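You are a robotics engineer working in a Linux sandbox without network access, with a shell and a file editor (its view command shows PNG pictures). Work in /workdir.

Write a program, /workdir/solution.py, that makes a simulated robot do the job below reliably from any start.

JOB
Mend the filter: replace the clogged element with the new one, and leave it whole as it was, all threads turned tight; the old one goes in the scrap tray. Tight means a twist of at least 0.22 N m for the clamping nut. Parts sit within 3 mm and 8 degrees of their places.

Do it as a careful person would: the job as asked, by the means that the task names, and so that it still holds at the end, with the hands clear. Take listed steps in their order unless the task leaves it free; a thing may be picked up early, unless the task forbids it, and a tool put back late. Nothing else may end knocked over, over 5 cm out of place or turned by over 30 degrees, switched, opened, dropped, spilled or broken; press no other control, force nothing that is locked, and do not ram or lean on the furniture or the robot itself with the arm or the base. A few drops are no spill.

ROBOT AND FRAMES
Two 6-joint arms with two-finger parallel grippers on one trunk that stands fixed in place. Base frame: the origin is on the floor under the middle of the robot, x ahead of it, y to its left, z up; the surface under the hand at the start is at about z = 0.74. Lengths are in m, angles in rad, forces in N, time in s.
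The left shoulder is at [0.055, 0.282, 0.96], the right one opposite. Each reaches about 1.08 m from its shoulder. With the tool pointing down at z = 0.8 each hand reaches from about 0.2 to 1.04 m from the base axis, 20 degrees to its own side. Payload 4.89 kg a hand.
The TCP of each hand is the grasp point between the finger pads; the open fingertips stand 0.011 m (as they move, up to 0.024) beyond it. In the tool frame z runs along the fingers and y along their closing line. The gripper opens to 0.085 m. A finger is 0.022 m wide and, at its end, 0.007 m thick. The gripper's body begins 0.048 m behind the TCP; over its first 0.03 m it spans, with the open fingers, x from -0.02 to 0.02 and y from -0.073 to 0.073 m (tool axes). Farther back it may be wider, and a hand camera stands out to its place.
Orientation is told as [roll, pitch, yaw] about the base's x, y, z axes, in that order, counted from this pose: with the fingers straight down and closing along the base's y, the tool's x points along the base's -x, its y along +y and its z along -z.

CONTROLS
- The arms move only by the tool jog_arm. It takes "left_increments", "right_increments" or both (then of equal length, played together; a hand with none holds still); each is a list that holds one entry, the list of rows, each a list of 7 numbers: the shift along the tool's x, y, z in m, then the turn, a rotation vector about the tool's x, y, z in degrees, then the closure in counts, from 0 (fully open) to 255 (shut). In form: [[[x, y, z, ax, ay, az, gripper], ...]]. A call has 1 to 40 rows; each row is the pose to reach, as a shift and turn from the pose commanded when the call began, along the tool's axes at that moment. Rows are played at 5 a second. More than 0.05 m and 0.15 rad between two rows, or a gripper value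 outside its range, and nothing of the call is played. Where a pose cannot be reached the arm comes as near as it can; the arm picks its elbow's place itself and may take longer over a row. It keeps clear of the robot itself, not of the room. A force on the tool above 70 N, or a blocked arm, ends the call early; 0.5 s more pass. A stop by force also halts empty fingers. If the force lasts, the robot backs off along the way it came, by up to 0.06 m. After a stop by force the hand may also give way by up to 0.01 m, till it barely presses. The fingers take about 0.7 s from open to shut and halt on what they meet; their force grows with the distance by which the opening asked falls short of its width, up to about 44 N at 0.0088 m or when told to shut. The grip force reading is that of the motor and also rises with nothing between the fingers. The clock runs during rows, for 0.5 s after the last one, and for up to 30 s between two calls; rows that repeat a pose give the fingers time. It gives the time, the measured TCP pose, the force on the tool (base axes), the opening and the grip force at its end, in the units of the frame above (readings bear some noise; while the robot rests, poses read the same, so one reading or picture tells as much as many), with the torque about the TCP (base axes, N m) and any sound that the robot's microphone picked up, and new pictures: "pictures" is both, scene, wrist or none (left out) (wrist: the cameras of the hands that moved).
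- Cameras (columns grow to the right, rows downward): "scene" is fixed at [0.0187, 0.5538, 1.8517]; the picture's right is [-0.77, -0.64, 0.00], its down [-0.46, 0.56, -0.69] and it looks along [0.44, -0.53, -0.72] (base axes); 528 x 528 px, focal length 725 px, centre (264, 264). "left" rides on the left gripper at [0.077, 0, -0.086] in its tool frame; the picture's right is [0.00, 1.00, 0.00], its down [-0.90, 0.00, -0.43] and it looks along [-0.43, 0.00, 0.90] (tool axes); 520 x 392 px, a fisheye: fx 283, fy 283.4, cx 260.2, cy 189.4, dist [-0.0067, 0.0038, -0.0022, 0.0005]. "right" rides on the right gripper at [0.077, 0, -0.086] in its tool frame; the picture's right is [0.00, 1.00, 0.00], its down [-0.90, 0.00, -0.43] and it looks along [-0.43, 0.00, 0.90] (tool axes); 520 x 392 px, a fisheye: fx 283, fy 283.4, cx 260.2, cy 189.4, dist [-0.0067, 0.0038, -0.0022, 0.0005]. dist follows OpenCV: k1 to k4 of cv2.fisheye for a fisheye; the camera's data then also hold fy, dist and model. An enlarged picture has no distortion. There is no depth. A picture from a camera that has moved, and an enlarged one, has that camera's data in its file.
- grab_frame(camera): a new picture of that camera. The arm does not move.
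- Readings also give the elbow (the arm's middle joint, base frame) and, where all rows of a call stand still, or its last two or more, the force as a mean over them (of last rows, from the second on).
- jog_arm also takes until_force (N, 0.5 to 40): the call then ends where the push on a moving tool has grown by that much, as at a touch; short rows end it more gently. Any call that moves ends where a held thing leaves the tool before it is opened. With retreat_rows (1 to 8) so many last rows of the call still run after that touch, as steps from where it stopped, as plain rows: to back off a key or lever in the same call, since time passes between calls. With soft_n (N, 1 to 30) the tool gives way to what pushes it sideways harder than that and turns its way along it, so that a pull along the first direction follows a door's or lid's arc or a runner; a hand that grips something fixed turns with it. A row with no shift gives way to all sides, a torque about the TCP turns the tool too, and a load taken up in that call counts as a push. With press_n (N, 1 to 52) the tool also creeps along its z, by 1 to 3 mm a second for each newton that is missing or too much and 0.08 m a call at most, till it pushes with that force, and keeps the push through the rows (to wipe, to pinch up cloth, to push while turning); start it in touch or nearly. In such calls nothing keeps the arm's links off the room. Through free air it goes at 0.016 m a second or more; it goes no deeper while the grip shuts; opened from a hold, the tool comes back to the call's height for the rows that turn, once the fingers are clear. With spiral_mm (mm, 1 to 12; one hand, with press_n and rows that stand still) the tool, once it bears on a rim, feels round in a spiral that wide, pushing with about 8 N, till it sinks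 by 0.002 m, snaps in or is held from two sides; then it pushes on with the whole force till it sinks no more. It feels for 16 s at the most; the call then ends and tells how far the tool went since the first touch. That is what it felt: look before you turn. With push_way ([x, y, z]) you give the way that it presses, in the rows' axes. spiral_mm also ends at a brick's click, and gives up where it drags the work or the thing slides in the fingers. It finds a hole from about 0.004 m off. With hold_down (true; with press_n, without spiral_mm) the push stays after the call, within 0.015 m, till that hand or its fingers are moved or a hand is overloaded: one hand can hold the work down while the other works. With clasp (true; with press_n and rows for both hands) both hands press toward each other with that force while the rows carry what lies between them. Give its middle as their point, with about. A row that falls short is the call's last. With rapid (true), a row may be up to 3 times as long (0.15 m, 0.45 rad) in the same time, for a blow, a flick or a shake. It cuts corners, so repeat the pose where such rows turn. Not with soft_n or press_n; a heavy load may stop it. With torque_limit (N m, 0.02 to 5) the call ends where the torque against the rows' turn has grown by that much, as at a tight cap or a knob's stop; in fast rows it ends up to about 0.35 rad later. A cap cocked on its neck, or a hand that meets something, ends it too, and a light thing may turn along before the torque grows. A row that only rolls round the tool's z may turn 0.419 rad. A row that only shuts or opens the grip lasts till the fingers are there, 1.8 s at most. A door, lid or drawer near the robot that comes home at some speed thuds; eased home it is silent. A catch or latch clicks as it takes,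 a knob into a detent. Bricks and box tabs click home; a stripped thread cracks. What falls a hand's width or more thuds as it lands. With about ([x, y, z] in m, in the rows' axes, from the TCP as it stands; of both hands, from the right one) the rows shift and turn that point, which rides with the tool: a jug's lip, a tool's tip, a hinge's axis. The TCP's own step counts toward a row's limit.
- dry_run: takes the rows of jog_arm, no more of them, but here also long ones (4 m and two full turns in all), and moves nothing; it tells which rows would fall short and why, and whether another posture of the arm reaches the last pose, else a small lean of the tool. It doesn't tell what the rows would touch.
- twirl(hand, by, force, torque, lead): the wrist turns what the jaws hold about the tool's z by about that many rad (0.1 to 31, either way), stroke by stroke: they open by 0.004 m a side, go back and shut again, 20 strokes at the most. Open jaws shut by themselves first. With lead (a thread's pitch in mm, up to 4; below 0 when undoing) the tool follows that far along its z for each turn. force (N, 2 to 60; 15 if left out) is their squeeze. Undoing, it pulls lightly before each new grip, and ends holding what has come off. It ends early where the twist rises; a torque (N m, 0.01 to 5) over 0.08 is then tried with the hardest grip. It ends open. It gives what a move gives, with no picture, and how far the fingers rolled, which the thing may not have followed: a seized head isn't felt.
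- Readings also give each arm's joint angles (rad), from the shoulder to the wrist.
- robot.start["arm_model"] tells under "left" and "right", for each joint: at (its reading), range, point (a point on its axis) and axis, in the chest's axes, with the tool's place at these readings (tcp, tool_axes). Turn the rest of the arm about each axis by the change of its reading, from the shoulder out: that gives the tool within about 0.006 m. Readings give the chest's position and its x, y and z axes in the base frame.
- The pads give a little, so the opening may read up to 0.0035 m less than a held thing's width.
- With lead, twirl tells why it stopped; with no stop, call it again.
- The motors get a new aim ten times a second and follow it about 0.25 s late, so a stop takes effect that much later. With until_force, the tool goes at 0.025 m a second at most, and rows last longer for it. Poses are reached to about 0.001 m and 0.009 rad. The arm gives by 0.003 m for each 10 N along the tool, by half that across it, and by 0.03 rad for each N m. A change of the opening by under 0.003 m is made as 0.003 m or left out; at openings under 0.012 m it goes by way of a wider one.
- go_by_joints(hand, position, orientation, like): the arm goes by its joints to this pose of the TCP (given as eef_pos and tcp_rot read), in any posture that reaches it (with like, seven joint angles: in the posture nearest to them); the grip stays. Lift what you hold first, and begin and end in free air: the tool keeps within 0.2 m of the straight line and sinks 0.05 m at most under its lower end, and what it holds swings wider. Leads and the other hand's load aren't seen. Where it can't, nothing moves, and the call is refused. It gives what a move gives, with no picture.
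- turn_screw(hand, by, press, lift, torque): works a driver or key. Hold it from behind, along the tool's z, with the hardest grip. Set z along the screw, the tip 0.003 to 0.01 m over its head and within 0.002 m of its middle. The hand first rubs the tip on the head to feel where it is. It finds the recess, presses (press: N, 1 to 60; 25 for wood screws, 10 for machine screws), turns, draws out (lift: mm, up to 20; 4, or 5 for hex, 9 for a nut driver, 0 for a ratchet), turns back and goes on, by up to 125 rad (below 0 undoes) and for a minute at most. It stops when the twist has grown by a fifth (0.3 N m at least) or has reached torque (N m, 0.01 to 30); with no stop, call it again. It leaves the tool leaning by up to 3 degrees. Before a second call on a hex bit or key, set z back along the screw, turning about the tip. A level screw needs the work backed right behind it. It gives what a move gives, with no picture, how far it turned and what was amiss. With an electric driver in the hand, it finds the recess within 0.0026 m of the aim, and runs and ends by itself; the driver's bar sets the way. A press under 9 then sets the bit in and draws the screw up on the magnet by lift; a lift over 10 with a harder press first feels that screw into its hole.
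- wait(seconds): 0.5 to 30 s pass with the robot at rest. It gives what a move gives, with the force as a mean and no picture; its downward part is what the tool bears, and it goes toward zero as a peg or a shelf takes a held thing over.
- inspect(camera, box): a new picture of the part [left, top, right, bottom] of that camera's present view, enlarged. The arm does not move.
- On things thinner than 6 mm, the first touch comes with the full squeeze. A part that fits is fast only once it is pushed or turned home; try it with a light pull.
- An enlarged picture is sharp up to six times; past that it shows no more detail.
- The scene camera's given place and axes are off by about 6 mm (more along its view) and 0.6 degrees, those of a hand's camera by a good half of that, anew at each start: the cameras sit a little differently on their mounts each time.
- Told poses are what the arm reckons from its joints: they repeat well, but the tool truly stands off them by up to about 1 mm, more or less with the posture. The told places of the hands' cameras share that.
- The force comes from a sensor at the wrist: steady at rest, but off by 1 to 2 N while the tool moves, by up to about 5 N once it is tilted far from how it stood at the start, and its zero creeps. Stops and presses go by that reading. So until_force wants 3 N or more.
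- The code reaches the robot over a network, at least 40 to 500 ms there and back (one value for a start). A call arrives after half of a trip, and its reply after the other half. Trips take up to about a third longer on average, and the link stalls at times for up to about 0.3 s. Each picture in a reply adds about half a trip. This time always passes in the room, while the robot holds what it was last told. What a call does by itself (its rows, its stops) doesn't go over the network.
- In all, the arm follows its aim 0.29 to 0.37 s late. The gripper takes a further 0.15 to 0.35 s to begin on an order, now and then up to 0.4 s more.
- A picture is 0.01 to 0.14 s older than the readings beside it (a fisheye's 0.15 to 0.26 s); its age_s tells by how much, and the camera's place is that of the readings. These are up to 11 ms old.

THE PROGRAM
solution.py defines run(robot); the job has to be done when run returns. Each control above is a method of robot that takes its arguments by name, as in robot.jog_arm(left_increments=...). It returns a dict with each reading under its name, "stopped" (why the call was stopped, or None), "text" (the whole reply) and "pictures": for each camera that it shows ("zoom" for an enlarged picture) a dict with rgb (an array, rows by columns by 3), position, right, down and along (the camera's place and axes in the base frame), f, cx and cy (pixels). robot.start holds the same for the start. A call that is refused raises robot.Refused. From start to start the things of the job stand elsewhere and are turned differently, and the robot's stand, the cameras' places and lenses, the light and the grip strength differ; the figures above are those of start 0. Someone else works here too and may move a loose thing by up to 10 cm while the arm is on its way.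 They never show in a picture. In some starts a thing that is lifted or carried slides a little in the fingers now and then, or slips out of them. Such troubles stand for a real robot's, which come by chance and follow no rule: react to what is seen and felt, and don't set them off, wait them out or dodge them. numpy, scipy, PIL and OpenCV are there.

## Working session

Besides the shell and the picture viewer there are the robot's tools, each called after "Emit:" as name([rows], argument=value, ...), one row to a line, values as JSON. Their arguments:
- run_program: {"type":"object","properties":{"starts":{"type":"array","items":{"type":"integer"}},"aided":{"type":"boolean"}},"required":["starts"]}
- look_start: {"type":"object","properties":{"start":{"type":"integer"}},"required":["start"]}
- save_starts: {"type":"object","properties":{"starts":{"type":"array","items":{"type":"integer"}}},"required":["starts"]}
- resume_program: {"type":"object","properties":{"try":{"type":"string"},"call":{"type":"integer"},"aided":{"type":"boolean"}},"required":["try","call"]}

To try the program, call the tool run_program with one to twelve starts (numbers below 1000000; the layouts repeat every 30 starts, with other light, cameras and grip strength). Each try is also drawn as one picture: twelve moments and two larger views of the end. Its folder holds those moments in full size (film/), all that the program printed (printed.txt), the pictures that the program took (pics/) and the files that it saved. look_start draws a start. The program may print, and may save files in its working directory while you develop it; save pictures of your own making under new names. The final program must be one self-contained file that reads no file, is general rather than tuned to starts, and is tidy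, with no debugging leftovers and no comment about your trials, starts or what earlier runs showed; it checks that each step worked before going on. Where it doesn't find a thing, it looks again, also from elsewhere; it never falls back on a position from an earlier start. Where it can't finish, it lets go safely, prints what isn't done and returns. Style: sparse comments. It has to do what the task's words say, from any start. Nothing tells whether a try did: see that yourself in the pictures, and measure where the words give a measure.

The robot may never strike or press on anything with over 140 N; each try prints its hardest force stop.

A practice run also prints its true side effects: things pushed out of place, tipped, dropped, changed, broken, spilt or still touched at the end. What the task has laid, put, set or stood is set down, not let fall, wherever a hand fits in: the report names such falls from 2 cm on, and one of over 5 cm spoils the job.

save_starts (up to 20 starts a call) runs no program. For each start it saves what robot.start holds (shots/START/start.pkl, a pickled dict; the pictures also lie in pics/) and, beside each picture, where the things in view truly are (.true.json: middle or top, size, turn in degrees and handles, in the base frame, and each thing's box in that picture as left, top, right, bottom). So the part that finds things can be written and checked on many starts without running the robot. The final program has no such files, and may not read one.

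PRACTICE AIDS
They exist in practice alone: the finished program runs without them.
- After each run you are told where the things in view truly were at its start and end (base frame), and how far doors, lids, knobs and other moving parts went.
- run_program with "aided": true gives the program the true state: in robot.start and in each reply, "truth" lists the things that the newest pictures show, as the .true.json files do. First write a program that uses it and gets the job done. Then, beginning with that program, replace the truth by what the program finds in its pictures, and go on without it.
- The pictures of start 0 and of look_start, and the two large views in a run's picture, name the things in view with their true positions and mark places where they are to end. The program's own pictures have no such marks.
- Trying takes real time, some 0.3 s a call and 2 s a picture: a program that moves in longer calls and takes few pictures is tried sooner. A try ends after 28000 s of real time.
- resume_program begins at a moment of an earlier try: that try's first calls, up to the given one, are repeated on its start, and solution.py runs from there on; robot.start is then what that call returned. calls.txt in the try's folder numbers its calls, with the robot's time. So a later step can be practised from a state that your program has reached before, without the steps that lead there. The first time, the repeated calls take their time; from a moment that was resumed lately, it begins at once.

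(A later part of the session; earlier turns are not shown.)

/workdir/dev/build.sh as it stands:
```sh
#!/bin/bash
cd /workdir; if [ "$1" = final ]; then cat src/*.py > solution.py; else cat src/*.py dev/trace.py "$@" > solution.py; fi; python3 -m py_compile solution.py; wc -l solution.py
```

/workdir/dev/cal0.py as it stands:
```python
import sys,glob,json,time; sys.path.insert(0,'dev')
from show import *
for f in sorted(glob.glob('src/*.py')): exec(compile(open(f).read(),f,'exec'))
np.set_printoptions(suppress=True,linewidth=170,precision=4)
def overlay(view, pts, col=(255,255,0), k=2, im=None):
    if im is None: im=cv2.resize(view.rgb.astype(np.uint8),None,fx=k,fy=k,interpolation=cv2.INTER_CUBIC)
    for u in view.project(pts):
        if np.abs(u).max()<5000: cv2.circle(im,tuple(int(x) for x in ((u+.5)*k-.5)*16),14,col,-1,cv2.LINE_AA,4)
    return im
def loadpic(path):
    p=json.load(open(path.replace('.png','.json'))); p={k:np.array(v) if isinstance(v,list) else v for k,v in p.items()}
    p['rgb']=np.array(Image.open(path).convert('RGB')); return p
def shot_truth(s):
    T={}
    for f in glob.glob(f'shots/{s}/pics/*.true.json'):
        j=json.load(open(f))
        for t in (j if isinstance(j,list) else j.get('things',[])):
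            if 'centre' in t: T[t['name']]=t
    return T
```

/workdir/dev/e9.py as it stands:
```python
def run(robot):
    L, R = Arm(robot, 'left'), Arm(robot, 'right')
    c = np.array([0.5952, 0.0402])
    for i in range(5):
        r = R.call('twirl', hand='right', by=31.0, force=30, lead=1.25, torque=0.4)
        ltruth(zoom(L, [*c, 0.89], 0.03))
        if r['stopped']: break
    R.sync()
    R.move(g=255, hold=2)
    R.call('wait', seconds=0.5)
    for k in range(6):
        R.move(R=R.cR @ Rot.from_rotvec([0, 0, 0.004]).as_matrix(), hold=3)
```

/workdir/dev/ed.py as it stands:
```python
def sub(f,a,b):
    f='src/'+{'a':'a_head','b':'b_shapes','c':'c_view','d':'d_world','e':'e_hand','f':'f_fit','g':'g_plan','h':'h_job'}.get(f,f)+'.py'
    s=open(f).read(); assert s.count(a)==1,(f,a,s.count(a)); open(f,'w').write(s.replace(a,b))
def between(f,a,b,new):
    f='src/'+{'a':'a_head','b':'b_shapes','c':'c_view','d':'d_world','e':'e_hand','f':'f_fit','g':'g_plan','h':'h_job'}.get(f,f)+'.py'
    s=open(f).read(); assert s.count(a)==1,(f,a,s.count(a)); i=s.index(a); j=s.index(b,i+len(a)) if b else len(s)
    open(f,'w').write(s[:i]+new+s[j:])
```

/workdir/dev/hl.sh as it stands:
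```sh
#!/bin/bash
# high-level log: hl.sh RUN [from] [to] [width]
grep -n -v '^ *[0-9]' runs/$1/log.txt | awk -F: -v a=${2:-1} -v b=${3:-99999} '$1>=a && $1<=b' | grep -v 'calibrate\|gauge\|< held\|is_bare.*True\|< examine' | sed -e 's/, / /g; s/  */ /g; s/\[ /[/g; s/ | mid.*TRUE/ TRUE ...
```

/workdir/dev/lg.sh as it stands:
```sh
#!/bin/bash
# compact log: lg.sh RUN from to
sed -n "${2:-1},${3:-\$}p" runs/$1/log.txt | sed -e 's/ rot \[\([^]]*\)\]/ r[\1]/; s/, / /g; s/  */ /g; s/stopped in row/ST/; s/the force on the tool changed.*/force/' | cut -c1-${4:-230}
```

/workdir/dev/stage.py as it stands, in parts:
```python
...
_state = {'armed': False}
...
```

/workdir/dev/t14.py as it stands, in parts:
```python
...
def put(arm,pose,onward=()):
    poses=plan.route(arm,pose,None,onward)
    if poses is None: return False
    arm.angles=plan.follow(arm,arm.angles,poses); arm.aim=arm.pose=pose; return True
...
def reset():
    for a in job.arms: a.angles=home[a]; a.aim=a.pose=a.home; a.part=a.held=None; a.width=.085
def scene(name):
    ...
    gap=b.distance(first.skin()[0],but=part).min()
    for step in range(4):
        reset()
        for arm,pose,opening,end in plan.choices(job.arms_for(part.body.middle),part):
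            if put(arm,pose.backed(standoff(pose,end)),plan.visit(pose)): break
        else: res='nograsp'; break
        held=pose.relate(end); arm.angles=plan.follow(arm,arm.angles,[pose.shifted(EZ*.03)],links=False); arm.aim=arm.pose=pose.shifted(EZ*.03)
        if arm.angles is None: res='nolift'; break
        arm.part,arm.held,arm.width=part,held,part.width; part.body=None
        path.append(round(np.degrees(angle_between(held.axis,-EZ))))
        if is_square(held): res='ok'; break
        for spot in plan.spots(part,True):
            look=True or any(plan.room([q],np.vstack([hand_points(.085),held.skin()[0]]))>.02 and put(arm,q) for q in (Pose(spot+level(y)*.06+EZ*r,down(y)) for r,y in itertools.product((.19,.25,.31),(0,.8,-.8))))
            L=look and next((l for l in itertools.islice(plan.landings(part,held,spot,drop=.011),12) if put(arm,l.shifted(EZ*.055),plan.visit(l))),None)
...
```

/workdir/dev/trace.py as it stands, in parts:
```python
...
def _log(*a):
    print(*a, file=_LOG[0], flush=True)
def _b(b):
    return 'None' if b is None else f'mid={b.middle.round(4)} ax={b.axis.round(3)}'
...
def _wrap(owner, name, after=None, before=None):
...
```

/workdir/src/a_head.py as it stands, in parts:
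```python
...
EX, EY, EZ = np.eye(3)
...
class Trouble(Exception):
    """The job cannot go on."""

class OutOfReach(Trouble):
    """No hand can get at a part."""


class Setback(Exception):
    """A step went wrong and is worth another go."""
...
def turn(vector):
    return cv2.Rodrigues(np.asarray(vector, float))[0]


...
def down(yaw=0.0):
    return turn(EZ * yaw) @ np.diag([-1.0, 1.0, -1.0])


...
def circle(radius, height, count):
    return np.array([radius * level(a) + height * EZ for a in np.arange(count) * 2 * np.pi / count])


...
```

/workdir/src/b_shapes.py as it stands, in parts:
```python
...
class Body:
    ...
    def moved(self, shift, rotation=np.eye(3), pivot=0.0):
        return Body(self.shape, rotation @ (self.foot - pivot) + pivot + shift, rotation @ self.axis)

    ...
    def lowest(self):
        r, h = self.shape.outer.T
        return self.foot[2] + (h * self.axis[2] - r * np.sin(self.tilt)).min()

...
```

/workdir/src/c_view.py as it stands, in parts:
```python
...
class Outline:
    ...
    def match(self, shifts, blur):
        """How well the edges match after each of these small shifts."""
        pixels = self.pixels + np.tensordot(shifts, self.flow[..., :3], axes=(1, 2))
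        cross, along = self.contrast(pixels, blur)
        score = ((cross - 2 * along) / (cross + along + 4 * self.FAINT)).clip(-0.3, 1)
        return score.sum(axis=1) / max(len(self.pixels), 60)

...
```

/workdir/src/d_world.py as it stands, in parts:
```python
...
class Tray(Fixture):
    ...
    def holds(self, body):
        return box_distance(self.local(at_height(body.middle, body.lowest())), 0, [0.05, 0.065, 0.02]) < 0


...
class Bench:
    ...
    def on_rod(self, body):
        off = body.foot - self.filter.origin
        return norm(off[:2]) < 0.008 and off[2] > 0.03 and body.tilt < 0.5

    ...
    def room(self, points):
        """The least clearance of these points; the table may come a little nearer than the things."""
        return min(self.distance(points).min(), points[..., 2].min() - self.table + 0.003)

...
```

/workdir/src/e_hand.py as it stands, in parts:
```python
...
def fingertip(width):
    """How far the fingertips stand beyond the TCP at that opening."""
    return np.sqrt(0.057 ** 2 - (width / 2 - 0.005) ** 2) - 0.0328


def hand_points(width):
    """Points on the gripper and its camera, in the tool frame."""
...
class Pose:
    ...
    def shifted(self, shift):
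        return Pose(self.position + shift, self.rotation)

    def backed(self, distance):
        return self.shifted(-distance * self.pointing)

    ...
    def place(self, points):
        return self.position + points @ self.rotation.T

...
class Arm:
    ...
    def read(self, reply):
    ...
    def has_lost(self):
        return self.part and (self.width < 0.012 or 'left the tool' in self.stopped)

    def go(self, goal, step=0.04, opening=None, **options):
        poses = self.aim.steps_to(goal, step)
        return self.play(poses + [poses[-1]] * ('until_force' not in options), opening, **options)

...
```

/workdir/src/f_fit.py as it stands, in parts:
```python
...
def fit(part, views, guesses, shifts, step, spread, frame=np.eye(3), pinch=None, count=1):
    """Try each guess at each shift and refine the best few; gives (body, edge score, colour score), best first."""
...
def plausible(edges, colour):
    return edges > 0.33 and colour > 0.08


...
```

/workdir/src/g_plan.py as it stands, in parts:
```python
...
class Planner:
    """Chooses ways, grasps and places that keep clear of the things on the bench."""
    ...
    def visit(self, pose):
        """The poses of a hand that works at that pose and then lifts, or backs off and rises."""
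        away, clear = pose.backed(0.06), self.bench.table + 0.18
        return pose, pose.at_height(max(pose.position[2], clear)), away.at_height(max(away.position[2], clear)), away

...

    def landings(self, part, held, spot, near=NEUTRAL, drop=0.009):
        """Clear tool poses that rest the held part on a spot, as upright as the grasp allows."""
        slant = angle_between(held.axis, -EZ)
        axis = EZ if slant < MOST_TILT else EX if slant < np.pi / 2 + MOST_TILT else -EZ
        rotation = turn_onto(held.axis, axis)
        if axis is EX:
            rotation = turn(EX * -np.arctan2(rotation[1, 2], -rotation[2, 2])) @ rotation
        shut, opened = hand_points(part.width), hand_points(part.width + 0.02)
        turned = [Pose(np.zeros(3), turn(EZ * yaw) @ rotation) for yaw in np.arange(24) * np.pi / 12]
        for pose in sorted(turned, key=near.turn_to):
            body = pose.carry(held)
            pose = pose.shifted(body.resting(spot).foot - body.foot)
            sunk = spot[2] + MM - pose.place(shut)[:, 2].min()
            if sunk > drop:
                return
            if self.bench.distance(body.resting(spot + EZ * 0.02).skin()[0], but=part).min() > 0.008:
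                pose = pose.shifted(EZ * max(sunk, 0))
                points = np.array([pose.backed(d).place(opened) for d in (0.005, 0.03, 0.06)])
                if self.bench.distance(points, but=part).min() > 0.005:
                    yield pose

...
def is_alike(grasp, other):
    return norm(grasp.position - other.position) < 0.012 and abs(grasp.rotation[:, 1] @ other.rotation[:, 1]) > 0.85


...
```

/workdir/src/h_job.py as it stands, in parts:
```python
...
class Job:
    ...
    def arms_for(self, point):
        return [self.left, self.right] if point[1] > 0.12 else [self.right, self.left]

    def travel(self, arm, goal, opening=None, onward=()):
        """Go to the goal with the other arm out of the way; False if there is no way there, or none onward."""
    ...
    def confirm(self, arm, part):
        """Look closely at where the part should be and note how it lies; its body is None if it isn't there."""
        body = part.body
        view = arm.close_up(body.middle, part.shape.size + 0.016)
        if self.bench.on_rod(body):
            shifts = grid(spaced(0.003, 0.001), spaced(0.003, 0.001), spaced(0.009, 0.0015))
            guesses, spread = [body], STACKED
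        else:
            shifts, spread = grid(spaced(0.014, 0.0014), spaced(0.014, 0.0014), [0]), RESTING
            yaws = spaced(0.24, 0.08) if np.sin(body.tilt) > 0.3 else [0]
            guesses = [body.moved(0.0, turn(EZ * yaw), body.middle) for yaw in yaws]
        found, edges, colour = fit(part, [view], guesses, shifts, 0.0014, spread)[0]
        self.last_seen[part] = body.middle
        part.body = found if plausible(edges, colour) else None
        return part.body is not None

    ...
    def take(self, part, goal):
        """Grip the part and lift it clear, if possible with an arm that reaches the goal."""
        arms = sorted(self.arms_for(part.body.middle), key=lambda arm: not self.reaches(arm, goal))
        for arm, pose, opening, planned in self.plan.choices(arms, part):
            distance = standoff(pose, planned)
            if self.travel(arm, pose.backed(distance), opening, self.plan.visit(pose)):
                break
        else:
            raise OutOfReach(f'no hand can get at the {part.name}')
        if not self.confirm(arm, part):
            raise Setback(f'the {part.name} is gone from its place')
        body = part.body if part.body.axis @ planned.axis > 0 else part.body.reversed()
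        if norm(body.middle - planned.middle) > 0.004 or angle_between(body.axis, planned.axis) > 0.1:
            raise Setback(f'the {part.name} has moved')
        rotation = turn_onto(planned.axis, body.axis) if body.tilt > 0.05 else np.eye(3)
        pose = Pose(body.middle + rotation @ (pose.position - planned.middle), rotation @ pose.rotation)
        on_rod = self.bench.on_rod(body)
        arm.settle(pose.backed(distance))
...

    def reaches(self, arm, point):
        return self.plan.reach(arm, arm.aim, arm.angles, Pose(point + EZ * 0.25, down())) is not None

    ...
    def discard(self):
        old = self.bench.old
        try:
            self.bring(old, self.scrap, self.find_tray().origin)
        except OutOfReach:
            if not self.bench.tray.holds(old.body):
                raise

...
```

```bash
cd /workdir && sed -n '99,103p;131,135p' runs/032_start27/log.txt | cut -c1-200; dev/hl.sh 032_start27 160 185 165; dev/lg.sh 032_start27 645 672 170; cat dev/pics.py dev/replay.py
```

```text
     > choice right p=[ 0.5083 -0.0753  0.7651] z=[ 0.75 -0.06 -0.66] x=[-0.66  0.05 -0.75] open=0.061
  68 364.8 jog_ r n=26 g=73  p [0.4773, -0.0713, 0.793] rot [-0.002, -0.851, -0.08] F [1.3, 1.4, -1.5] T [-0.15, -0.01, -0.15] w 0.0607  
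  69 inspect r {'box': [189, 136, 325, 272]} 
     > fit clamping nut mid=[ 0.5291 -0.0768  0.7542] ax=[-0.734  0.142  0.664] e=0.41 c=0.03 TRUE [0.519, -0.076, 0.755] tilt 48 yaw 12.0 [0.1s]
=== PRINT Trying again: the clamping nut is gone from its place.
     > choice right p=[ 0.5084 -0.0754  0.7651] z=[ 0.75 -0.06 -0.66] x=[-0.66  0.05 -0.75] open=0.061
  88 416.8 jog_ r n=26 g=73  p [0.4772, -0.0712, 0.7933] rot [-0.004, -0.853, -0.079] F [1.3, 0.9, -1.3] T [-0.12, 0.02, -0.08] w 0.0611  
  89 inspect r {'box': [189, 135, 325, 271]} 
     > fit clamping nut mid=[ 0.5292 -0.0769  0.7542] ax=[-0.734  0.141  0.664] e=0.41 c=0.04 TRUE [0.519, -0.076, 0.755] tilt 48 yaw 12.0 [0.1s]
=== PRINT Trying again: the clamping nut is gone from its place.
161: > fit nut mid=[0.5196 -0.0765 0.7551] ax=[-0.74 0.059 0.671] e=0.61 c=0.88 TRUE [0.519 -0.076 0.755] tilt 48 yaw 12.0
162: > find nut mid=[0.5197 -0.0765 0.7552] ax=[-0.747 0.062 0.662]
163: > choice right p=[0.5085 -0.0756 0.7651] z=[0.75 -0.06 -0.66] x=[-0.66 0.05 -0.75] open=0.061
166: > fit nut mid=[0.5198 -0.0766 0.7553] ax=[-0.742 0.063 0.667] e=0.51 c=0.10 TRUE [0.519 -0.076 0.755] tilt 48 yaw 12.0
182: > fit nut mid=[0.442 -0.1001 0.8067] ax=[0.005 0.006 1. ] e=0.52 c=0.79 TRUE [0.442 -0.099 0.807] tilt 0 yaw 12.0
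183: > see_held nut tool: mid=[0.0035 0.0005 0.0156] ax=[-0.01 0.004 -1. ] TRUE [0.442 -0.099 0.807] tilt 0 yaw 12.0
 415 1082.0 jog_ r n=11 g=255 {'until_force': 6} p [0.5941 -0.0592 0.9002] r[0.0 -0.005 -0.011] F [0.6 0.9 0.9] T [-0.12 0.13 0.03] w 0.0226 ST 11 (right hand): force
 416 1088.0 jog_ r n=2 g=255 {'press_n': 8 'spiral_mm': 3 'push_way': [0.003066427353629387 0.0006472905619770864 0.9999950890070479]} p [0.5939 -0.0608 0.9003] r[0.007 -
 417 1089.2 jog_ r n=3 g=255 {'until_force': 6} p [0.5939 -0.0608 0.9003] r[0.007 -0.005 -0.011] F [1.0 1.0 0.3] T [-0.1 0.16 0.0] w 0.0226 ST 3 (right hand): force
 418 1106.5 jog_ r n=2 g=255 {'press_n': 8 'spiral_mm': 3 'push_way': [0.003066427353629387 0.0006472905619770864 0.9999950890070479]} p [0.5941 -0.059 0.9] r[-0.002 -0.0
 419 1107.7 jog_ r n=3 g=255 {'until_force': 6} p [0.5942 -0.0592 0.9001] r[0.0 -0.007 -0.019] F [1.2 -0.6 0.4] T [0.01 0.15 0.01] w 0.0226 ST 3 (right hand): force
 420 1110.0 jog_ r n=3 g=255 {'until_force': 20} p [0.5939 -0.0591 0.9399] r[-0.002 -0.009 -0.019] F [0.8 0.2 -0.5] T [-0.02 0.11 0.0] w 0.0226 
 421 1111.7 jog_ r n=4 g=255 p [0.594 -0.0591 0.9451] r[-0.002 -0.009 -0.01] F [1.0 0.5 -0.8] T [-0.04 0.17 0.01] w 0.0226 
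 < held mid=[-0.0009 0.0007 0.015 ] ax=[-0.003 -0.001 -1. ]
 422 inspect r {'box': [204 197 313 305]} 
 > fit sealing washer mid=[ 0.5955 -0.0596 0.9301] ax=[-0.009 0.001 1. ] e=0.58 c=0.57 | mid=[ 0.5955 -0.0596 0.9301] ax=[-0.009 0.001 1. ] e=0.58 c=0.57 TRUE [0.595 -0.0
 > see_held sealing washer tool: mid=[-0.0012 0.0009 0.0148] ax=[-0.003 -0.001 -1. ] world: mid=[ 0.5953 -0.0596 0.9303] ax=[-0.006 0.001 1. ] TRUE [0.595 -0.059 0.931] t
 423 1113.1 jog_ r n=2 g=255 p [0.5937 -0.059 0.9304] r[-0.002 -0.009 -0.01] F [0.7 0.8 -0.2] T [-0.1 0.11 0.02] w 0.0226 
 424 1114.3 jog_ r n=2 g=255 p [0.5945 -0.06 0.9305] r[-0.002 -0.009 -0.01] F [0.7 0.7 -0.2] T [-0.08 0.1 0.01] w 0.0226 
 425 1115.4 jog_ r n=2 g=255 p [0.5941 -0.0602 0.9299] r[0.0 0.003 -0.011] F [0.9 1.2 -0.7] T [-0.17 0.14 0.02] w 0.0226 
 426 1118.1 jog_ r n=11 g=255 {'until_force': 6} p [0.5943 -0.06 0.8998] r[0.0 0.003 -0.011] F [0.7 0.7 0.2] T [-0.1 0.16 0.03] w 0.0226 ST 10 (right hand): force
 427 1124.5 jog_ r n=2 g=255 {'press_n': 8 'spiral_mm': 3 'push_way': [-0.006311348641225472 -0.0005882947581061804 0.999979910192003]} p [0.5947 -0.0593 0.9003] r[-0.005
 428 1125.6 jog_ r n=3 g=255 {'until_force': 6} p [0.5946 -0.0593 0.9003] r[-0.005 0.004 -0.01] F [0.2 0.1 1.6] T [-0.04 0.1 0.02] w 0.0226 ST 3 (right hand): force
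 429 1131.6 jog_ r n=2 g=255 {'press_n': 8 'spiral_mm': 3 'push_way': [-0.006311348641225472 -0.0005882947581061804 0.999979910192003]} p [0.5943 -0.0609 0.9004] r[0.002 
 430 1132.7 jog_ r n=3 g=255 {'until_force': 6} p [0.5943 -0.0609 0.9003] r[0.002 -0.002 -0.017] F [0.8 0.6 0.4] T [-0.09 0.13 0.03] w 0.0226 ST 3 (right hand): force
 431 1135.1 jog_ r n=2 g=255 {'until_force': 20} p [0.5943 -0.0605 0.9401] r[0.002 -0.002 -0.017] F [0.9 0.7 -1.2] T [-0.1 0.15 -0.01] w 0.0226 
 > is_bare [ 0.3451 -0.1204 0.7399] False [0.0s]
 > is_bare [ 0.4251 -0.2004 0.7399] False [0.0s]
 > is_bare [ 0.4251 -0.0004 0.7399] True [0.0s]
 > is_bare [ 0.4851 -0.2004 0.7399] False [0.0s]
 > is_bare [ 0.3651 -0.0204 0.7399] True [0.0s]
 > is_bare [ 0.3651 -0.1804 0.7399] False [0.0s]
 > is_bare [0.4451 0.0596 0.7399] True [0.0s]
 > is_bare [ 0.4451 -0.2604 0.7399] False [0.0s]
"""pics.py RUN size n1 n2 ...: sheet of the pictures of those calls"""
exec(open('dev/replay.py').read().replace("__name__=='__main__'","0"))
rec=records(sys.argv[1]); ims=[]
for n in sys.argv[3:]:
    if ':' in n: rec=records(n.split(':')[0]); n=n.split(':')[1]
    for p in decode(rec[int(n)][2])['pictures'].values(): ims.append(p['rgb'])
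sheet(ims,min(len(ims),1300//int(sys.argv[2])),int(sys.argv[2]))
"""replay a recorded run offline with the current source: python3 dev/replay.py RUN [extra files]"""
exec(open('dev/cal0.py').read()); exec(compile(open('dev/trace.py').read(),'dev/trace.py','exec'))
def records(run):
    out=[]
    with open(f'runs/{run}/rec.pkl','rb') as f:
        while True:
            try: out.append(pickle.load(f))
            except EOFError: return out
def decode(r):
    return {**r,'pictures':{k:{**p,'rgb':cv2.imdecode(p['rgb'],1)} for k,p in r['pictures'].items()}}
class Diverged(BaseException): pass
class Replay:
    class Refused(Exception): pass
    def __init__(s,run): s.rec=records(run); s.start=decode(s.rec[0][2]); s.i=0
    def __getattr__(s,name):
        def call(**kw):
            if name=='dry_run': return {'text':'every row is in reach'}
            s.i+=1
            if s.i>=len(s.rec) or s.rec[s.i][0]!=name: raise Diverged(f'{s.i} {name}')
            return decode(s.rec[s.i][2])
        return call
if __name__=='__main__':
    _REC=None
    for f in sys.argv[2:]: exec(compile(open(f).read(),f,'exec'))
    try: run(Replay(sys.argv[1]))
    except Diverged as e: print('diverged at',e)
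```

```bash
cd /workdir && python3 dev/pics.py 032_start27 400 69 89 422 2>&1 | tail -2; dev/lg.sh 032_start27 625 645 200; grep -n '^ 41[68] \|^ 42[79] ' runs/032_start27/log.txt | sed 's/.*w 0.02/w 0.02/' | cut -c1-300
```

```text
 < held mid=[0. 0. 0.021] ax=[-0.002 0.001 -1. ]
 401 inspect r {'box': [205 189 310 294]} 
 > fit sealing washer mid=[ 0.5955 -0.0603 0.9372] ax=[-0.006 -0.002 1. ] e=0.63 c=0.51 | mid=[ 0.5956 -0.0603 0.937 ] ax=[-0.008 -0.002 1. ] e=0.63 c=0.51 TRUE [0.595 -0.06 0.938] tilt 180 yaw 13.0 [
 > see_held sealing washer tool: mid=[-0.0009 0.0006 0.0146] ax=[-0.001 -0. -1. ] world: mid=[ 0.5955 -0.0603 0.9372] ax=[-0.006 -0.002 1. ] TRUE [0.595 -0.06 0.938] tilt 180 yaw 13.0 [0.2s]
 402 1052.6 jog_ r n=3 g=255 p [0.5941 -0.0597 0.931] r[0.002 -0.007 -0.005] F [0.7 0.6 -0.1] T [-0.09 0.13 0.02] w 0.0226 
 403 1053.8 jog_ r n=2 g=255 p [0.5942 -0.0595 0.9301] r[-0.004 0.0 -0.005] F [0.6 0.6 -0.4] T [-0.07 0.12 0.01] w 0.0226 
 404 1056.5 jog_ r n=11 g=255 {'until_force': 6} p [0.5939 -0.0598 0.9002] r[-0.002 0.0 -0.005] F [1.1 0.5 0.8] T [-0.04 0.15 0.04] w 0.0226 ST 11 (right hand): force
 405 1063.5 jog_ r n=2 g=255 {'press_n': 8 'spiral_mm': 3 'push_way': [-0.00363091041146814 0.002373407980855505 0.9999905916678118]} p [0.5949 -0.0592 0.9005] r[-0.009 0.0 -0.005] F [0.3 -0.2 0.7] T 
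 406 1064.7 jog_ r n=3 g=255 {'until_force': 6} p [0.5949 -0.0592 0.9004] r[-0.009 0.0 -0.005] F [0.4 0.2 1.0] T [0.0 0.12 0.0] w 0.0226 ST 3 (right hand): force
 407 1070.3 jog_ r n=2 g=255 {'press_n': 8 'spiral_mm': 3 'push_way': [-0.00363091041146814 0.002373407980855505 0.9999905916678118]} p [0.5938 -0.0605 0.9002] r[0.0 -0.005 -0.011] F [2.1 1.8 0.0] T [
 408 1071.4 jog_ r n=3 g=255 {'until_force': 6} p [0.5939 -0.0605 0.9001] r[0.0 -0.005 -0.011] F [1.2 1.2 0.3] T [-0.13 0.21 0.0] w 0.0226 ST 3 (right hand): force
 409 1073.8 jog_ r n=2 g=255 {'until_force': 20} p [0.593 -0.061 0.9399] r[0.0 -0.005 -0.011] F [1.3 0.8 -0.8] T [-0.09 0.22 0.0] w 0.0226 
 410 1075.4 jog_ r n=4 g=255 p [0.5939 -0.0603 0.945] r[0.0 -0.005 -0.011] F [1.0 0.8 -0.8] T [-0.1 0.16 0.0] w 0.0226 
 < held mid=[-0.0009 0.0006 0.0146] ax=[-0.001 -0. -1. ]
 411 inspect r {'box': [204 197 313 306]} 
 > fit sealing washer mid=[ 0.5949 -0.061 0.93 ] ax=[-0.002 -0.001 1. ] e=0.61 c=0.51 | mid=[ 0.5953 -0.061 0.9295] ax=[-0.009 -0.001 1. ] e=0.59 c=0.52 TRUE [0.595 -0.06 0.931] tilt 180 yaw 13.0 [0.1
 > see_held sealing washer tool: mid=[-0.0009 0.0007 0.015 ] ax=[-0.003 -0.001 -1. ] world: mid=[ 0.5949 -0.061 0.93 ] ax=[-0.002 -0.001 1. ] TRUE [0.595 -0.06 0.931] tilt 180 yaw 13.0 [0.2s]
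 412 1076.8 jog_ r n=2 g=255 p [0.5939 -0.0602 0.9307] r[0.005 -0.012 -0.01] F [0.4 1.0 -0.4] T [-0.14 0.09 0.0] w 0.0226 
 413 1078.0 jog_ r n=2 g=255 p [0.5939 -0.0603 0.9299] r[0.0 -0.005 -0.011] F [0.7 1.0 -0.1] T [-0.13 0.12 0.04] w 0.0226 
 414 1079.2 jog_ r n=2 g=255 p [0.5942 -0.0595 0.9301] r[0.0 -0.005 -0.011] F [0.6 0.9 -0.1] T [-0.1 0.09 0.03] w 0.0226 
 415 1082.0 jog_ r n=11 g=255 {'until_force': 6} p [0.5941 -0.0592 0.9002] r[0.0 -0.005 -0.011] F [0.6 0.9 0.9] T [-0.12 0.13 0.03] w 0.0226 ST 11 (right hand): force
w 0.0226 stopped in row 2 (right hand): it sank and bears again, or is held from two sides; the commanded pose is now t ['the right tool went since the first touch: [-0.0002, -0.0013, 0.0002]']
w 0.0226  ['the right tool went since the first touch: [0.0002, 0.0016, 0.0]']
w 0.0226 stopped in row 2 (right hand): it sank and bears again, or is held from two sides; the commanded pose is now t ['the right tool went since the first touch: [0.0008, 0.0008, 0.0001]']
w 0.0226 stopped in row 2 (right hand): it sank and bears again, or is held from two sides; the commanded pose is now t ['the right tool went since the first touch: [-0.0004, -0.0015, 0.0]']
```

View /workdir/dev/m.png

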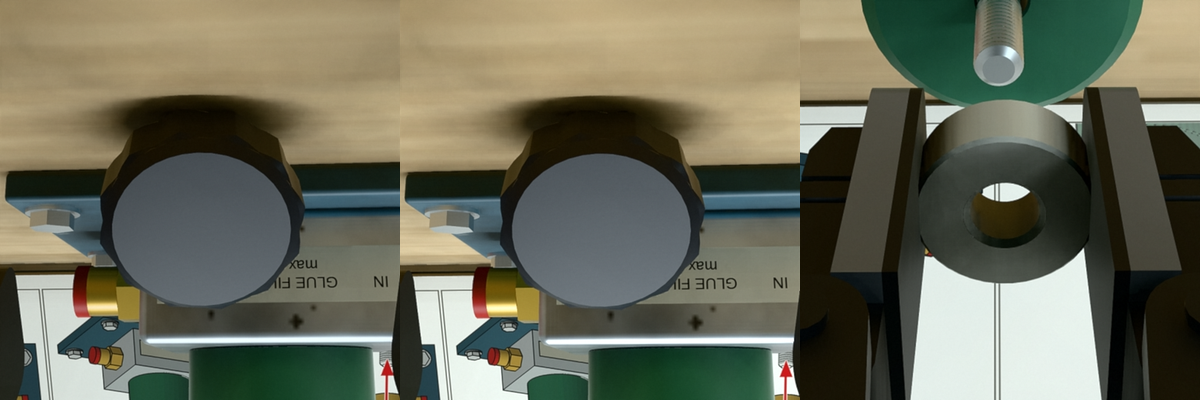

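```bash
cd /workdir && dev/lg.sh 032_start27 606 626 190
```

```text
 386 1025.7 jog_ r n=10 g=0 p [0.34 -0.0945 0.8246] r[-0.002 -0.007 -0.005] F [1.2 0.6 0.0] T [-0.06 0.18 0.04] w 0.0851 
 387 inspect r {'box': [165 100 348 284]} 
 388 1029.5 jog_ r n=14 g=0 p [0.3401 -0.0945 0.8248] r[-0.002 -0.002 1.295] F [0.7 0.3 -0.3] T [-0.02 0.13 0.02] w 0.0851 
 389 inspect r {'box': [165 100 349 283]} 
 > fit sealing washer mid=[ 0.3416 -0.0966 0.7446] ax=[-0.003 -0.009 1. ] e=0.67 c=0.87 | mid=[ 0.342 -0.0961 0.7511] ax=[-0.771 -0.632 0.081] e=0.17 c=0.86 TRUE [0.342 -0.096 0.744] tilt 18
 > find sealing washer mid=[ 0.3416 -0.0966 0.7446] ax=[ 0. -0.002 1. ] [1.6s]
 > choice right p=[ 0.3416 -0.0966 0.7656] z=[-0. 0. -1.] x=[-1. 0. 0.] open=0.045
 390 1035.0 jog_ r n=14 g=120 p [0.3416 -0.0948 0.7938] r[-0.004 -0.002 -0.005] F [0.8 1.1 -0.2] T [-0.13 0.13 0.03] w 0.0451 
 391 inspect r {'box': [205 160 308 263]} 
 > fit sealing washer mid=[ 0.3415 -0.0969 0.7443] ax=[ 0.003 -0.001 1. ] e=0.79 c=0.90 TRUE [0.342 -0.096 0.744] tilt 180 yaw 16.0 [0.1s]
 392 1036.3 jog_ r n=2 g=120 p [0.3416 -0.0948 0.7939] r[-0.004 -0.002 -0.005] F [0.9 1.3 -0.1] T [-0.17 0.14 0.03] w 0.0451 
 393 1037.5 jog_ r n=2 g=120 p [0.3421 -0.0956 0.7928] r[-0.004 -0.002 -0.005] F [0.8 1.1 -0.4] T [-0.18 0.13 0.02] w 0.0451 
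 394 1038.7 jog_ r n=2 g=120 p [0.3413 -0.0964 0.7942] r[0.005 0.003 -0.005] F [1.2 1.0 -0.3] T [-0.11 0.18 0.01] w 0.0451 
 395 1039.8 jog_ r n=2 g=120 p [0.3422 -0.0958 0.7939] r[0.003 0.003 -0.005] F [0.9 0.8 -0.4] T [-0.08 0.15 0.03] w 0.0451 
 396 1041.0 jog_ r n=2 g=120 p [0.3407 -0.0953 0.794] r[0.008 -0.005 -0.005] F [0.8 0.4 -0.8] T [-0.04 0.13 0.01] w 0.0451 
 397 1043.0 jog_ r n=6 g=120 {'until_force': 6} p [0.3408 -0.0953 0.7656] r[0.008 -0.005 -0.005] F [0.9 0.1 -0.3] T [0.02 0.14 0.02] w 0.0451 
 398 1044.9 jog_ r n=3 g=255 p [0.3408 -0.0953 0.7657] r[0.008 -0.005 -0.005] F [0.9 0.3 0.3] T [-0.01 0.11 0.02] w 0.0229 
 399 1046.9 jog_ r n=2 g=255 {'until_force': 20} p [0.3408 -0.0953 0.7953] r[0.008 -0.003 -0.005] F [1.4 0.6 -0.4] T [-0.07 0.18 0.01] w 0.0229 
 400 1051.0 jog_ r n=16 g=255 p [0.5945 -0.0596 0.9517] r[0.002 -0.007 -0.005] F [0.7 0.8 -0.6] T [-0.1 0.1 0.01] w 0.0226 
 < held mid=[0. 0. 0.021] ax=[-0.002 0.001 -1. ]
 401 inspect r {'box': [205 189 310 294]} 
```

```bash
cd /workdir && cat > /tmp/e3.py <<'EOF'
import sys; sys.path.insert(0, 'dev')
from ed import *
sub('a', '''class OutOfReach(Trouble):
    """No hand can get at a part."""


''', '')
sub('h', """        found, edges, colour = fit(part, [view], guesses, shifts, 0.0014, spread)[0]
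        self.last_seen[part] = body.middle
        part.body = found if plausible(edges, colour) else None
""", """        nearby = fit(part, [view], guesses, shifts, 0.0014, spread)[0]
        in_place = fit(part, [view], [body], np.zeros((1, 3)), 0.0014, spread)[0]
        found, edges, colour = max(nearby, in_place, key=lambda match: match[1])
        self.last_seen[part] = body.middle
        part.body = found if plausible(edges, colour) or edges > 0.45 else None
""")
sub('h', """            raise OutOfReach(f'no hand can get at the {part.name}')
""", """            self.nudge(part)
            raise Setback(f'the {part.name} lay too cramped to be gripped')
""")
sub('h', """    def reaches(self, arm, point):""", '''    def nudge(self, part):
        """Push the part into the open with shut fingers."""
        for pose, shift in self.plan.nudges(part):
            for arm in self.arms_for(pose.position):
                if self.travel(arm, pose.backed(0.05), 0, (pose, *self.plan.visit(pose.shifted(shift)))):
                    if arm.shift(pose.pointing * 0.05, 0.005, until_force=6):
                        arm.shift(shift, 0.004, until_force=6)
                    self.plan.failed.append(pose)
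                    self.last_seen[part], part.body = arm.pose.position, None
                    arm.go(arm.aim.backed(0.06), 0.02)
                    return
        raise Trouble(f'no hand can get at the {part.name}')

    def reaches(self, arm, point):''')
sub('h', """        except OutOfReach:
            if not self.bench.tray.holds(old.body):
""", """        except Trouble:
            if not (old.body and self.bench.tray.holds(old.body)):
""")
sub('g', """    def landings(self, part, held""", '''    def nudges(self, part):
        """Clear (pose, shift) pairs with which shut fingers push the part away from other things, best first."""
        body, skin, shut = part.body, part.body.skin()[0], hand_points(0)
        free = partial(self.bench.distance, but=part)
        for way in sorted(circle(1, 0, 24), key=lambda way: -free(body.middle + 0.04 * way)):
            path = np.linspace(0.1, 1, 10)[:, None, None] * way
            if free(skin + 0.035 * path).min() < -0.003:
                continue
            behind = body.middle + way * (((skin - body.middle) @ way).min() - 0.016)
            for lean, yaw in itertools.product((0, 0.45, 0.9), np.radians([0, 45, -45, 90, -90, 135, -135, 180])):
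                tips = Pose(behind, down(yaw) @ turn(EY * lean)).backed(fingertip(0))
                pose = tips.shifted(EZ * (body.lowest() + 0.004 - tips.place(shut)[:, 2].min()))
                if (self.room([pose.backed(d) for d in (0, 0.02, 0.05)], shut) > 0.002
                        and free(pose.place(shut) + 0.055 * path).min() > 0.002
                        and not any(is_alike(pose, other) for other in self.failed)):
                    yield pose, 0.055 * way

    def landings(self, part, held''')
EOF
python3 /tmp/e3.py && python3 - <<'EOF'
s=open('/workdir/dev/t14.py').read()
s=s.replace("""        else: res='nograsp'; break
""","""        else:
            res='nograsp'
            for (pose,shift),arm in itertools.product(list(itertools.islice(plan.nudges(part),40)),job.arms_for(part.body.middle)):
                if put(arm,pose.backed(.05),(pose,*plan.visit(pose.shifted(shift)))):
                    part.body=part.body.moved(shift*.7); path.append('n'); res='loop'; break
            if res=='nograsp': break
            continue
""").replace("range(4):\n        reset()","range(6):\n        reset()").replace("a.width=.085","a.width=0.0")
open('/workdir/dev/t14.py','w').write(s)
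EOF
dev/build.sh; (ADJ=1 timeout 550 python3 dev/t14.py 25 nut,washer,retainer 1 > /tmp/a1.txt 2>&1 &  ADJ=1 timeout 550 python3 dev/t14.py 25 cover,old,new 2 > /tmp/a2.txt 2>&1; wait); cut -c1-200 /tmp/a1.txt /tmp/a2.txt
```

```text
1627 solution.py
nut 90 nograsp ['n'] at [-0.076  0.076] ax [0.89 0.45 0.  ] ['Body'] gap 0.002 ox 0.645 12s
washer 90 nograsp [] at [ 0.053 -0.033] ax [ 0.96 -0.29  0.  ] ['Filter'] gap 0.001 ox 0.595 6s
('nut', 50) {'ok[45, 0]': 3, 'ok[30, 0]': 3, "ok['n', 'n', 60, 0]": 1, "ok['n', 'n', 0, 0]": 1, 'ok[0]': 2, 'ok[0, 0]': 1, "ok['n', 30, 0]": 1}
('nut', 90) {'nograsp': 1, "ok['n', 30, 0]": 2, 'ok[90, 60, 0]': 4, "ok['n', 60, 0]": 2, "ok['n', 90, 30, 0]": 1, 'ok[90, 30, 0]': 1, 'ok[45, 0]': 1, 'ok[30, 0]': 1}
('retainer', 90) {'ok[60, 0]': 1, 'ok[45, 0]': 5, 'ok[30, 0]': 2, 'ok[90, 30, 0]': 2, "ok['n', 90, 45, 0]": 1, "ok['n', 30, 0]": 1, "ok['n', 60, 0]": 1}
('retainer', 143) {'ok[120, 30, 0]': 6, 'ok[90, 30, 0]': 4, 'ok[135, 45, 0]': 1, 'ok[120, 45, 0]': 1}
('washer', 90) {'ok[120, 30, 0]': 3, 'ok[90, 30, 0]': 5, 'ok[45, 0]': 5, 'ok[135, 30, 0]': 5, "ok['n', 45, 0]": 2, 'nograsp': 1, 'ok[30, 0]': 3, 'ok[60, 0]': 1}
('cover', 90) {'ok[30, 0]': 8, 'ok[60, 0]': 9, 'ok[45, 0]': 5, 'ok[90, 30, 0]': 3}
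('new', 90) {'ok[45, 0]': 4, 'ok[30, 0]': 19, 'ok[90, 30, 0]': 1, 'ok[60, 0]': 1}
('old', 90) {'ok[30, 0]': 11, 'ok[45, 0]': 9, 'ok[60, 0]': 3, "ok['n', 45, 0]": 1, 'ok[90, 30, 0]': 1}
```

```bash
cd /workdir && cat > dev/force_nudge.py <<'EOF'


# ================= force one nudge after each staged drop (practice only)
_ts = Job.take_stock
def _ts2(self, lost):
    _ts(self, lost)
    if _state.get('dropped') and self.robot.start['_n'] != 9: _state['nudge'] = not self.bench.on_rod(lost.body)
    _state['dropped'] = False
Job.take_stock = _ts2
_ch = Planner.choices
def _ch2(s, arms, part):
    if _state.pop('nudge', False): return iter(())
    return _ch(s, arms, part)
Planner.choices = _ch2
_fh = Job.free_hands
def _fh2(self):
    if any(arm.has_lost() for arm in self.arms): _state['dropped'] = True
    _fh(self)
Job.free_hands = _fh2
_wrap(Job, 'nudge', None, lambda s, part: _log('=== NUDGE', part.name, _b(part.body)))
_main0 = _main
def _main(robot):
    t = [t for t in robot.start.get('truth', []) if 'new element' in t['name'] and 'centre' in t]
    robot.start['_n'] = 9 if t and abs(t[0]['centre'][0] - 0.492) < 0.002 else 0
    _main0(robot)
EOF
dev/build.sh dev/stage.py dev/force_nudge.py
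```

```text
1687 solution.py
```

Emit:
run_program(starts=[9,27,5,16], aided=true)

```text
start 9: the program ran to its end; ended at 1654 s after 864 calls; force stops 0; side effects: gf clogged was dropped, not set down; picture: runs/033_start9/film.png
truly, at the start (base frame, m): new element middle [0.492, 0.047, 0.772], turned -67.0 degrees; filter cover middle [0.595, -0.06, 0.829], turned -90.0 degrees; sealing washer middle [0.595, -0.06, 0.88], turned -90.0 degrees; clamping nut middle [0.595, -0.06, 0.897], turned -90.0 degrees; scrap tray top [0.625, -0.3, 0.744], turned -90.0 degrees; scrap tray middle [0.625, -0.3, 0.757], turned -90.0 degrees
truly, at the end (base frame, m): new element middle [0.595, -0.06, 0.82], turned -67.0 degrees; filter cover middle [0.595, -0.06, 0.829], turned 118.0 degrees; sealing washer middle [0.595, -0.06, 0.88], turned -110.0 degrees; clamping nut middle [0.595, -0.06, 0.897], turned -123.0 degrees; clogged element middle [0.626, -0.302, 0.776], turned -87.0 degrees; scrap tray top [0.625, -0.3, 0.744], turned -90.0 degrees; round coil middle [0.555, 0.529, 0.758], turned -90.0 degrees; scrap tray middle [0.625, -0.3, 0.757], turned -90.0 degrees
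The filter is mended.

start 27: the program ran to its end; ended at 811 s after 381 calls; force stops 0; side effects: gf clogged was dropped, not set down; picture: runs/033_start27/film.png
truly, at the start (base frame, m): new element middle [0.551, 0.203, 0.772], turned -85.0 degrees; filter cover middle [0.595, -0.06, 0.829], turned -90.0 degrees; sealing washer middle [0.595, -0.06, 0.88], turned -90.0 degrees; clamping nut middle [0.595, -0.06, 0.897], turned -90.0 degrees; scrap tray top [0.625, -0.3, 0.744], turned -90.0 degrees; scrap tray middle [0.625, -0.3, 0.757], turned -90.0 degrees
truly, at the end (base frame, m): new element middle [0.551, 0.203, 0.772], turned -85.0 degrees; element retainer middle [0.345, -0.14, 0.751], turned -100.0 degrees; filter cover middle [0.406, 0.0, 0.787], turned -91.0 degrees; sealing washer middle [0.464, -0.2, 0.744], turned -174.0 degrees; clamping nut middle [0.444, -0.1, 0.752], turned -7.0 degrees; clogged element middle [0.785, -0.305, 0.756], turned 21.0 degrees; scrap tray top [0.624, -0.3, 0.744], turned -90.0 degrees; round coil middle [0.555, 0.529, 0.758], turned -90.0 degrees; scrap tray middle [0.624, -0.3, 0.757], turned -90.0 degrees
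Trying again: the clamping nut lay too cramped to be gripped.
Trying again: the sealing washer lay too cramped to be gripped.
Stopped, because no hand can get at the clogged element. Not done: scrap the clogged element, put on the new element, put on the retainer, put on the cover, put on the sealing washer, put on the clamping nut, check the scrap tray.

start 5: the program ran to its end; ended at 2180 s after 919 calls; force stops 0; side effects: none; picture: runs/033_start5/film.png
truly, at the start (base frame, m): new element middle [0.608, 0.128, 0.772], turned 128.0 degrees; filter cover middle [0.645, -0.01, 0.829], turned -90.0 degrees; sealing washer middle [0.645, -0.01, 0.88], turned -90.0 degrees; clamping nut middle [0.645, -0.01, 0.897], turned -90.0 degrees; scrap tray top [0.675, -0.25, 0.744], turned -90.0 degrees; scrap tray middle [0.675, -0.25, 0.757], turned -90.0 degrees
truly, at the end (base frame, m): filter cover middle [0.645, -0.01, 0.829], turned -128.0 degrees; sealing washer middle [0.645, -0.009, 0.88], turned -56.0 degrees; clamping nut middle [0.645, -0.01, 0.897], turned -21.0 degrees; clogged element middle [0.678, -0.253, 0.776], turned -95.0 degrees; scrap tray top [0.679, -0.253, 0.744], turned -92.0 degrees; round coil middle [0.605, 0.579, 0.758], turned -90.0 degrees
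Trying again: the clamping nut lay too cramped to be gripped.
Trying again: the clamping nut is gone from its place.
Trying again: the new element lay too cramped to be gripped.
Trying again: the cover lay too cramped to be gripped.
Trying again: the sealing washer lay too cramped to be gripped.
Trying again: the clamping nut lay too cramped to be gripped.
The filter is mended.

start 16: the program ran to its end; ended at 709 s after 216 calls; force stops 0; side effects: gf knob on the floor; picture: runs/033_start16/film.png
truly, at the start (base frame, m): new element middle [0.569, 0.187, 0.772], turned 21.0 degrees; filter cover middle [0.645, -0.01, 0.829], turned -90.0 degrees; sealing washer middle [0.645, -0.01, 0.88], turned -90.0 degrees; clamping nut middle [0.645, -0.01, 0.897], turned -90.0 degrees; scrap tray top [0.675, -0.25, 0.744], turned -90.0 degrees
truly, at the end (base frame, m): new element middle [0.569, 0.187, 0.772], turned 21.0 degrees; filter cover middle [0.645, -0.01, 0.829], turned -90.0 degrees; sealing washer middle [0.645, -0.01, 0.88], turned -90.0 degrees; scrap tray top [0.675, -0.25, 0.744], turned -90.0 degrees; round coil middle [0.605, 0.579, 0.758], turned -90.0 degrees
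Stopped, because the clamping nut is not to be found. Not done: take off the clamping nut, take off the sealing washer, take off the cover, take off the retainer, scrap the clogged element, put on the new element, put on the retainer, put on the cover, put on the sealing washer, put on the clamping nut, check the scrap tray.
```

```bash
cd /workdir && for r in 27 5 16 9; do echo "--- $r"; dev/hl.sh 033_start$r 1 9999 150 | grep  'NUDGE\|STAGED\|> find \|PRINT' | awk '/NUDGE|STAGED|PRINT/ {print; k=$0; next} {split(k,a," "); if (index(k,$4)>0) print}' | cut -c1-130; done; dev/hl.sh 033_start5 1 9999 150 | grep -B3 'bring retainer put_on'
```

```text
--- 27
69:=== STAGED DROP nut [0.4933 -0.0865 0.9443]
70:=== PRINT Trying again: the nut slipped out of the fingers.
99: > find nut mid=[0.3874 -0.0493 0.7521] ax=[-0.001 0.001 1. ]
100:=== NUDGE nut mid=[0.3874 -0.0493 0.7521] ax=[-0.001 0.001 1. ]
105:=== PRINT Trying again: the nut lay too cramped to be gripped.
139: > find nut mid=[0.3366 -0.0503 0.7521] ax=[-0.001 -0. 1. ]
193:=== STAGED DROP washer [0.5196 -0.1151 0.9359]
194:=== PRINT Trying again: the washer slipped out of the fingers.
233: > find washer mid=[0.427 -0.1635 0.744 ] ax=[-0.003 -0.003 1. ]
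234:=== NUDGE washer mid=[0.427 -0.1635 0.744 ] ax=[-0.003 -0.003 1. ]
239:=== PRINT Trying again: the washer lay too cramped to be gripped.
276: > find washer mid=[0.4224 -0.207 0.7445] ax=[-0. -0.001 1. ]
390:=== STAGED DROP clogged element [0.6251 -0.3001 0.8723]
391:=== PRINT Trying again: the clogged element slipped out of the fingers.
418: > find clogged element mid=[0.785 -0.3055 0.7559] ax=[-0.356 0.934 0.001]
461:=== NUDGE clogged element mid=[0.785 -0.3055 0.7559] ax=[-0.356 0.934 0.001]
462:=== PRINT Stopped because no hand can get at the clogged element. Not done: scrap the clogged element put on the new element p
--- 5
73:=== STAGED DROP nut [0.6159 -0.0178 0.9469]
74:=== PRINT Trying again: the nut slipped out of the fingers.
103: > find nut mid=[0.508 0.0761 0.7532] ax=[0.007 -0.008 -1. ]
104:=== NUDGE nut mid=[0.508 0.0761 0.7532] ax=[0.007 -0.008 -1. ]
109:=== PRINT Trying again: the nut lay too cramped to be gripped.
136: > find nut mid=[0.4585 0.0769 0.7535] ax=[0. -0.008 -1. ]
142:=== PRINT Trying again: the nut is gone from its place.
169: > find nut mid=[0.3983 0.0575 0.7535] ax=[-0.009 -0.008 -1. ]
398:=== STAGED DROP new element [0.6437 -0.011 1.0001]
399:=== PRINT Trying again: the new element slipped out of the fingers.
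437: > find new element mid=[0.6325 0.1073 0.7571] ax=[0.004 1. 0.004]
485:=== NUDGE new element mid=[0.6325 0.1073 0.7571] ax=[0.004 1. 0.004]
491:=== PRINT Trying again: the new element lay too cramped to be gripped.
529: > find new element mid=[0.6079 0.1153 0.7565] ax=[0.138 0.99 0.006]
666:=== STAGED DROP cover [0.6446 -0.0101 1.0087]
667:=== PRINT Trying again: the cover slipped out of the fingers.
684: > find cover mid=[0.6167 -0.142 0.7653] ax=[-0.545 -0.838 -0.005]
716:=== NUDGE cover mid=[0.6167 -0.142 0.7653] ax=[-0.545 -0.838 -0.005]
722:=== PRINT Trying again: the cover lay too cramped to be gripped.
737: > find cover mid=[0.5805 -0.1286 0.7659] ax=[-0.451 -0.893 0.003]
824:=== STAGED DROP washer [0.6076 0.0148 0.9401]
825:=== PRINT Trying again: the washer slipped out of the fingers.
862: > find washer mid=[0.5591 0.0475 0.7453] ax=[-0. 0. 1.]
863:=== NUDGE washer mid=[0.5591 0.0475 0.7453] ax=[-0. 0. 1.]
868:=== PRINT Trying again: the washer lay too cramped to be gripped.
903: > find washer mid=[0.5137 0.0321 0.7453] ax=[-0. 0. 1.]
939:=== STAGED DROP nut [0.5487 0.0462 0.9221]
940:=== PRINT Trying again: the nut slipped out of the fingers.
968: > find nut mid=[0.5131 0.2092 0.7594] ax=[0.109 0.994 -0. ]
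969:=== NUDGE nut mid=[0.5131 0.2092 0.7594] ax=[0.109 0.994 -0. ]
974:=== PRINT Trying again: the nut lay too cramped to be gripped.
1001: > find nut mid=[0.4998 0.2545 0.7588] ax=[0.001 1. -0.002]
1077:=== PRINT The filter is mended.
--- 16
70:=== STAGED DROP nut [0.597 -0.0223 0.9462]
71:=== PRINT Trying again: the nut slipped out of the fingers.
215: > find nut None
216:=== PRINT Stopped because the nut is not to be found. Not done: take off the clamping nut take off the washer take off the cov
--- 9
68:=== STAGED DROP nut [0.5172 -0.0807 0.9456]
69:=== PRINT Trying again: the nut slipped out of the fingers.
96: > find nut mid=[0.2973 -0.2271 0.7521] ax=[-0.002 -0.003 -1. ]
196:=== STAGED DROP washer [0.4822 -0.1439 0.9426]
197:=== PRINT Trying again: the washer slipped out of the fingers.
234: > find washer mid=[0.5302 -0.1061 0.7443] ax=[0. -0.004 1. ]
326:=== STAGED DROP retainer [0.4313 -0.0123 0.9471]
327:=== PRINT Trying again: the retainer slipped out of the fingers.
374: > find retainer mid=[0.495 -0.0359 0.7509] ax=[-0.004 0.008 1. ]
434:=== STAGED DROP clogged element [0.6268 -0.3005 0.9626]
435:=== PRINT Trying again: the clogged element slipped out of the fingers.
462: > find clogged element mid=[0.6216 -0.2558 0.7757] ax=[0.001 0.005 1. ]
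540:=== STAGED DROP new element [0.4919 0.047 0.9628]
541:=== PRINT Trying again: the new element slipped out of the fingers.
578: > find new element mid=[0.4924 0.0469 0.7719] ax=[0.002 0.003 1. ]
647:=== STAGED DROP retainer [0.5953 -0.0596 0.957]
648:=== PRINT Trying again: the retainer slipped out of the fingers.
695: > find retainer mid=[0.4797 -0.0458 0.7508] ax=[-0.003 0.008 1. ]
742:=== STAGED DROP cover [0.3915 -0.1091 0.9623]
743:=== PRINT Trying again: the cover slipped out of the fingers.
760: > find cover mid=[0.3555 -0.046 0.7656] ax=[0.783 0.622 -0.007]
857:=== STAGED DROP washer [0.5624 -0.095 0.9414]
858:=== PRINT Trying again: the washer slipped out of the fingers.
895: > find washer mid=[0.5092 -0.1488 0.7447] ax=[0.001 -0.002 1. ]
937:=== STAGED DROP nut [0.5327 -0.0782 0.938]
938:=== PRINT Trying again: the nut slipped out of the fingers.
965: > find nut mid=[0.4877 -0.0286 0.7521] ax=[0.006 -0.003 -1. ]
1066:=== PRINT The filter is mended.
614: > see_held new element tool: mid=[-0.0003 0.0003 0.0411] ax=[-0.005 -0.005 -1. ] TRUE [0.645 -0.01 0.958] tilt 0 yaw -10.0
624: > fit new element mid=[0.6455 -0.0108 0.8195] ax=[-0.017 0.001 1. ] e=0.62 c=0.83 TRUE [0.645 -0.01 0.82] tilt 0 yaw -10.0
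625: > fit new element mid=[0.6444 -0.0107 0.8204] ax=[0.001 -0.001 1. ] e=0.70 c=0.88 TRUE [0.645 -0.01 0.82] tilt 0 yaw -10.0
626:=== bring retainer put_on
```

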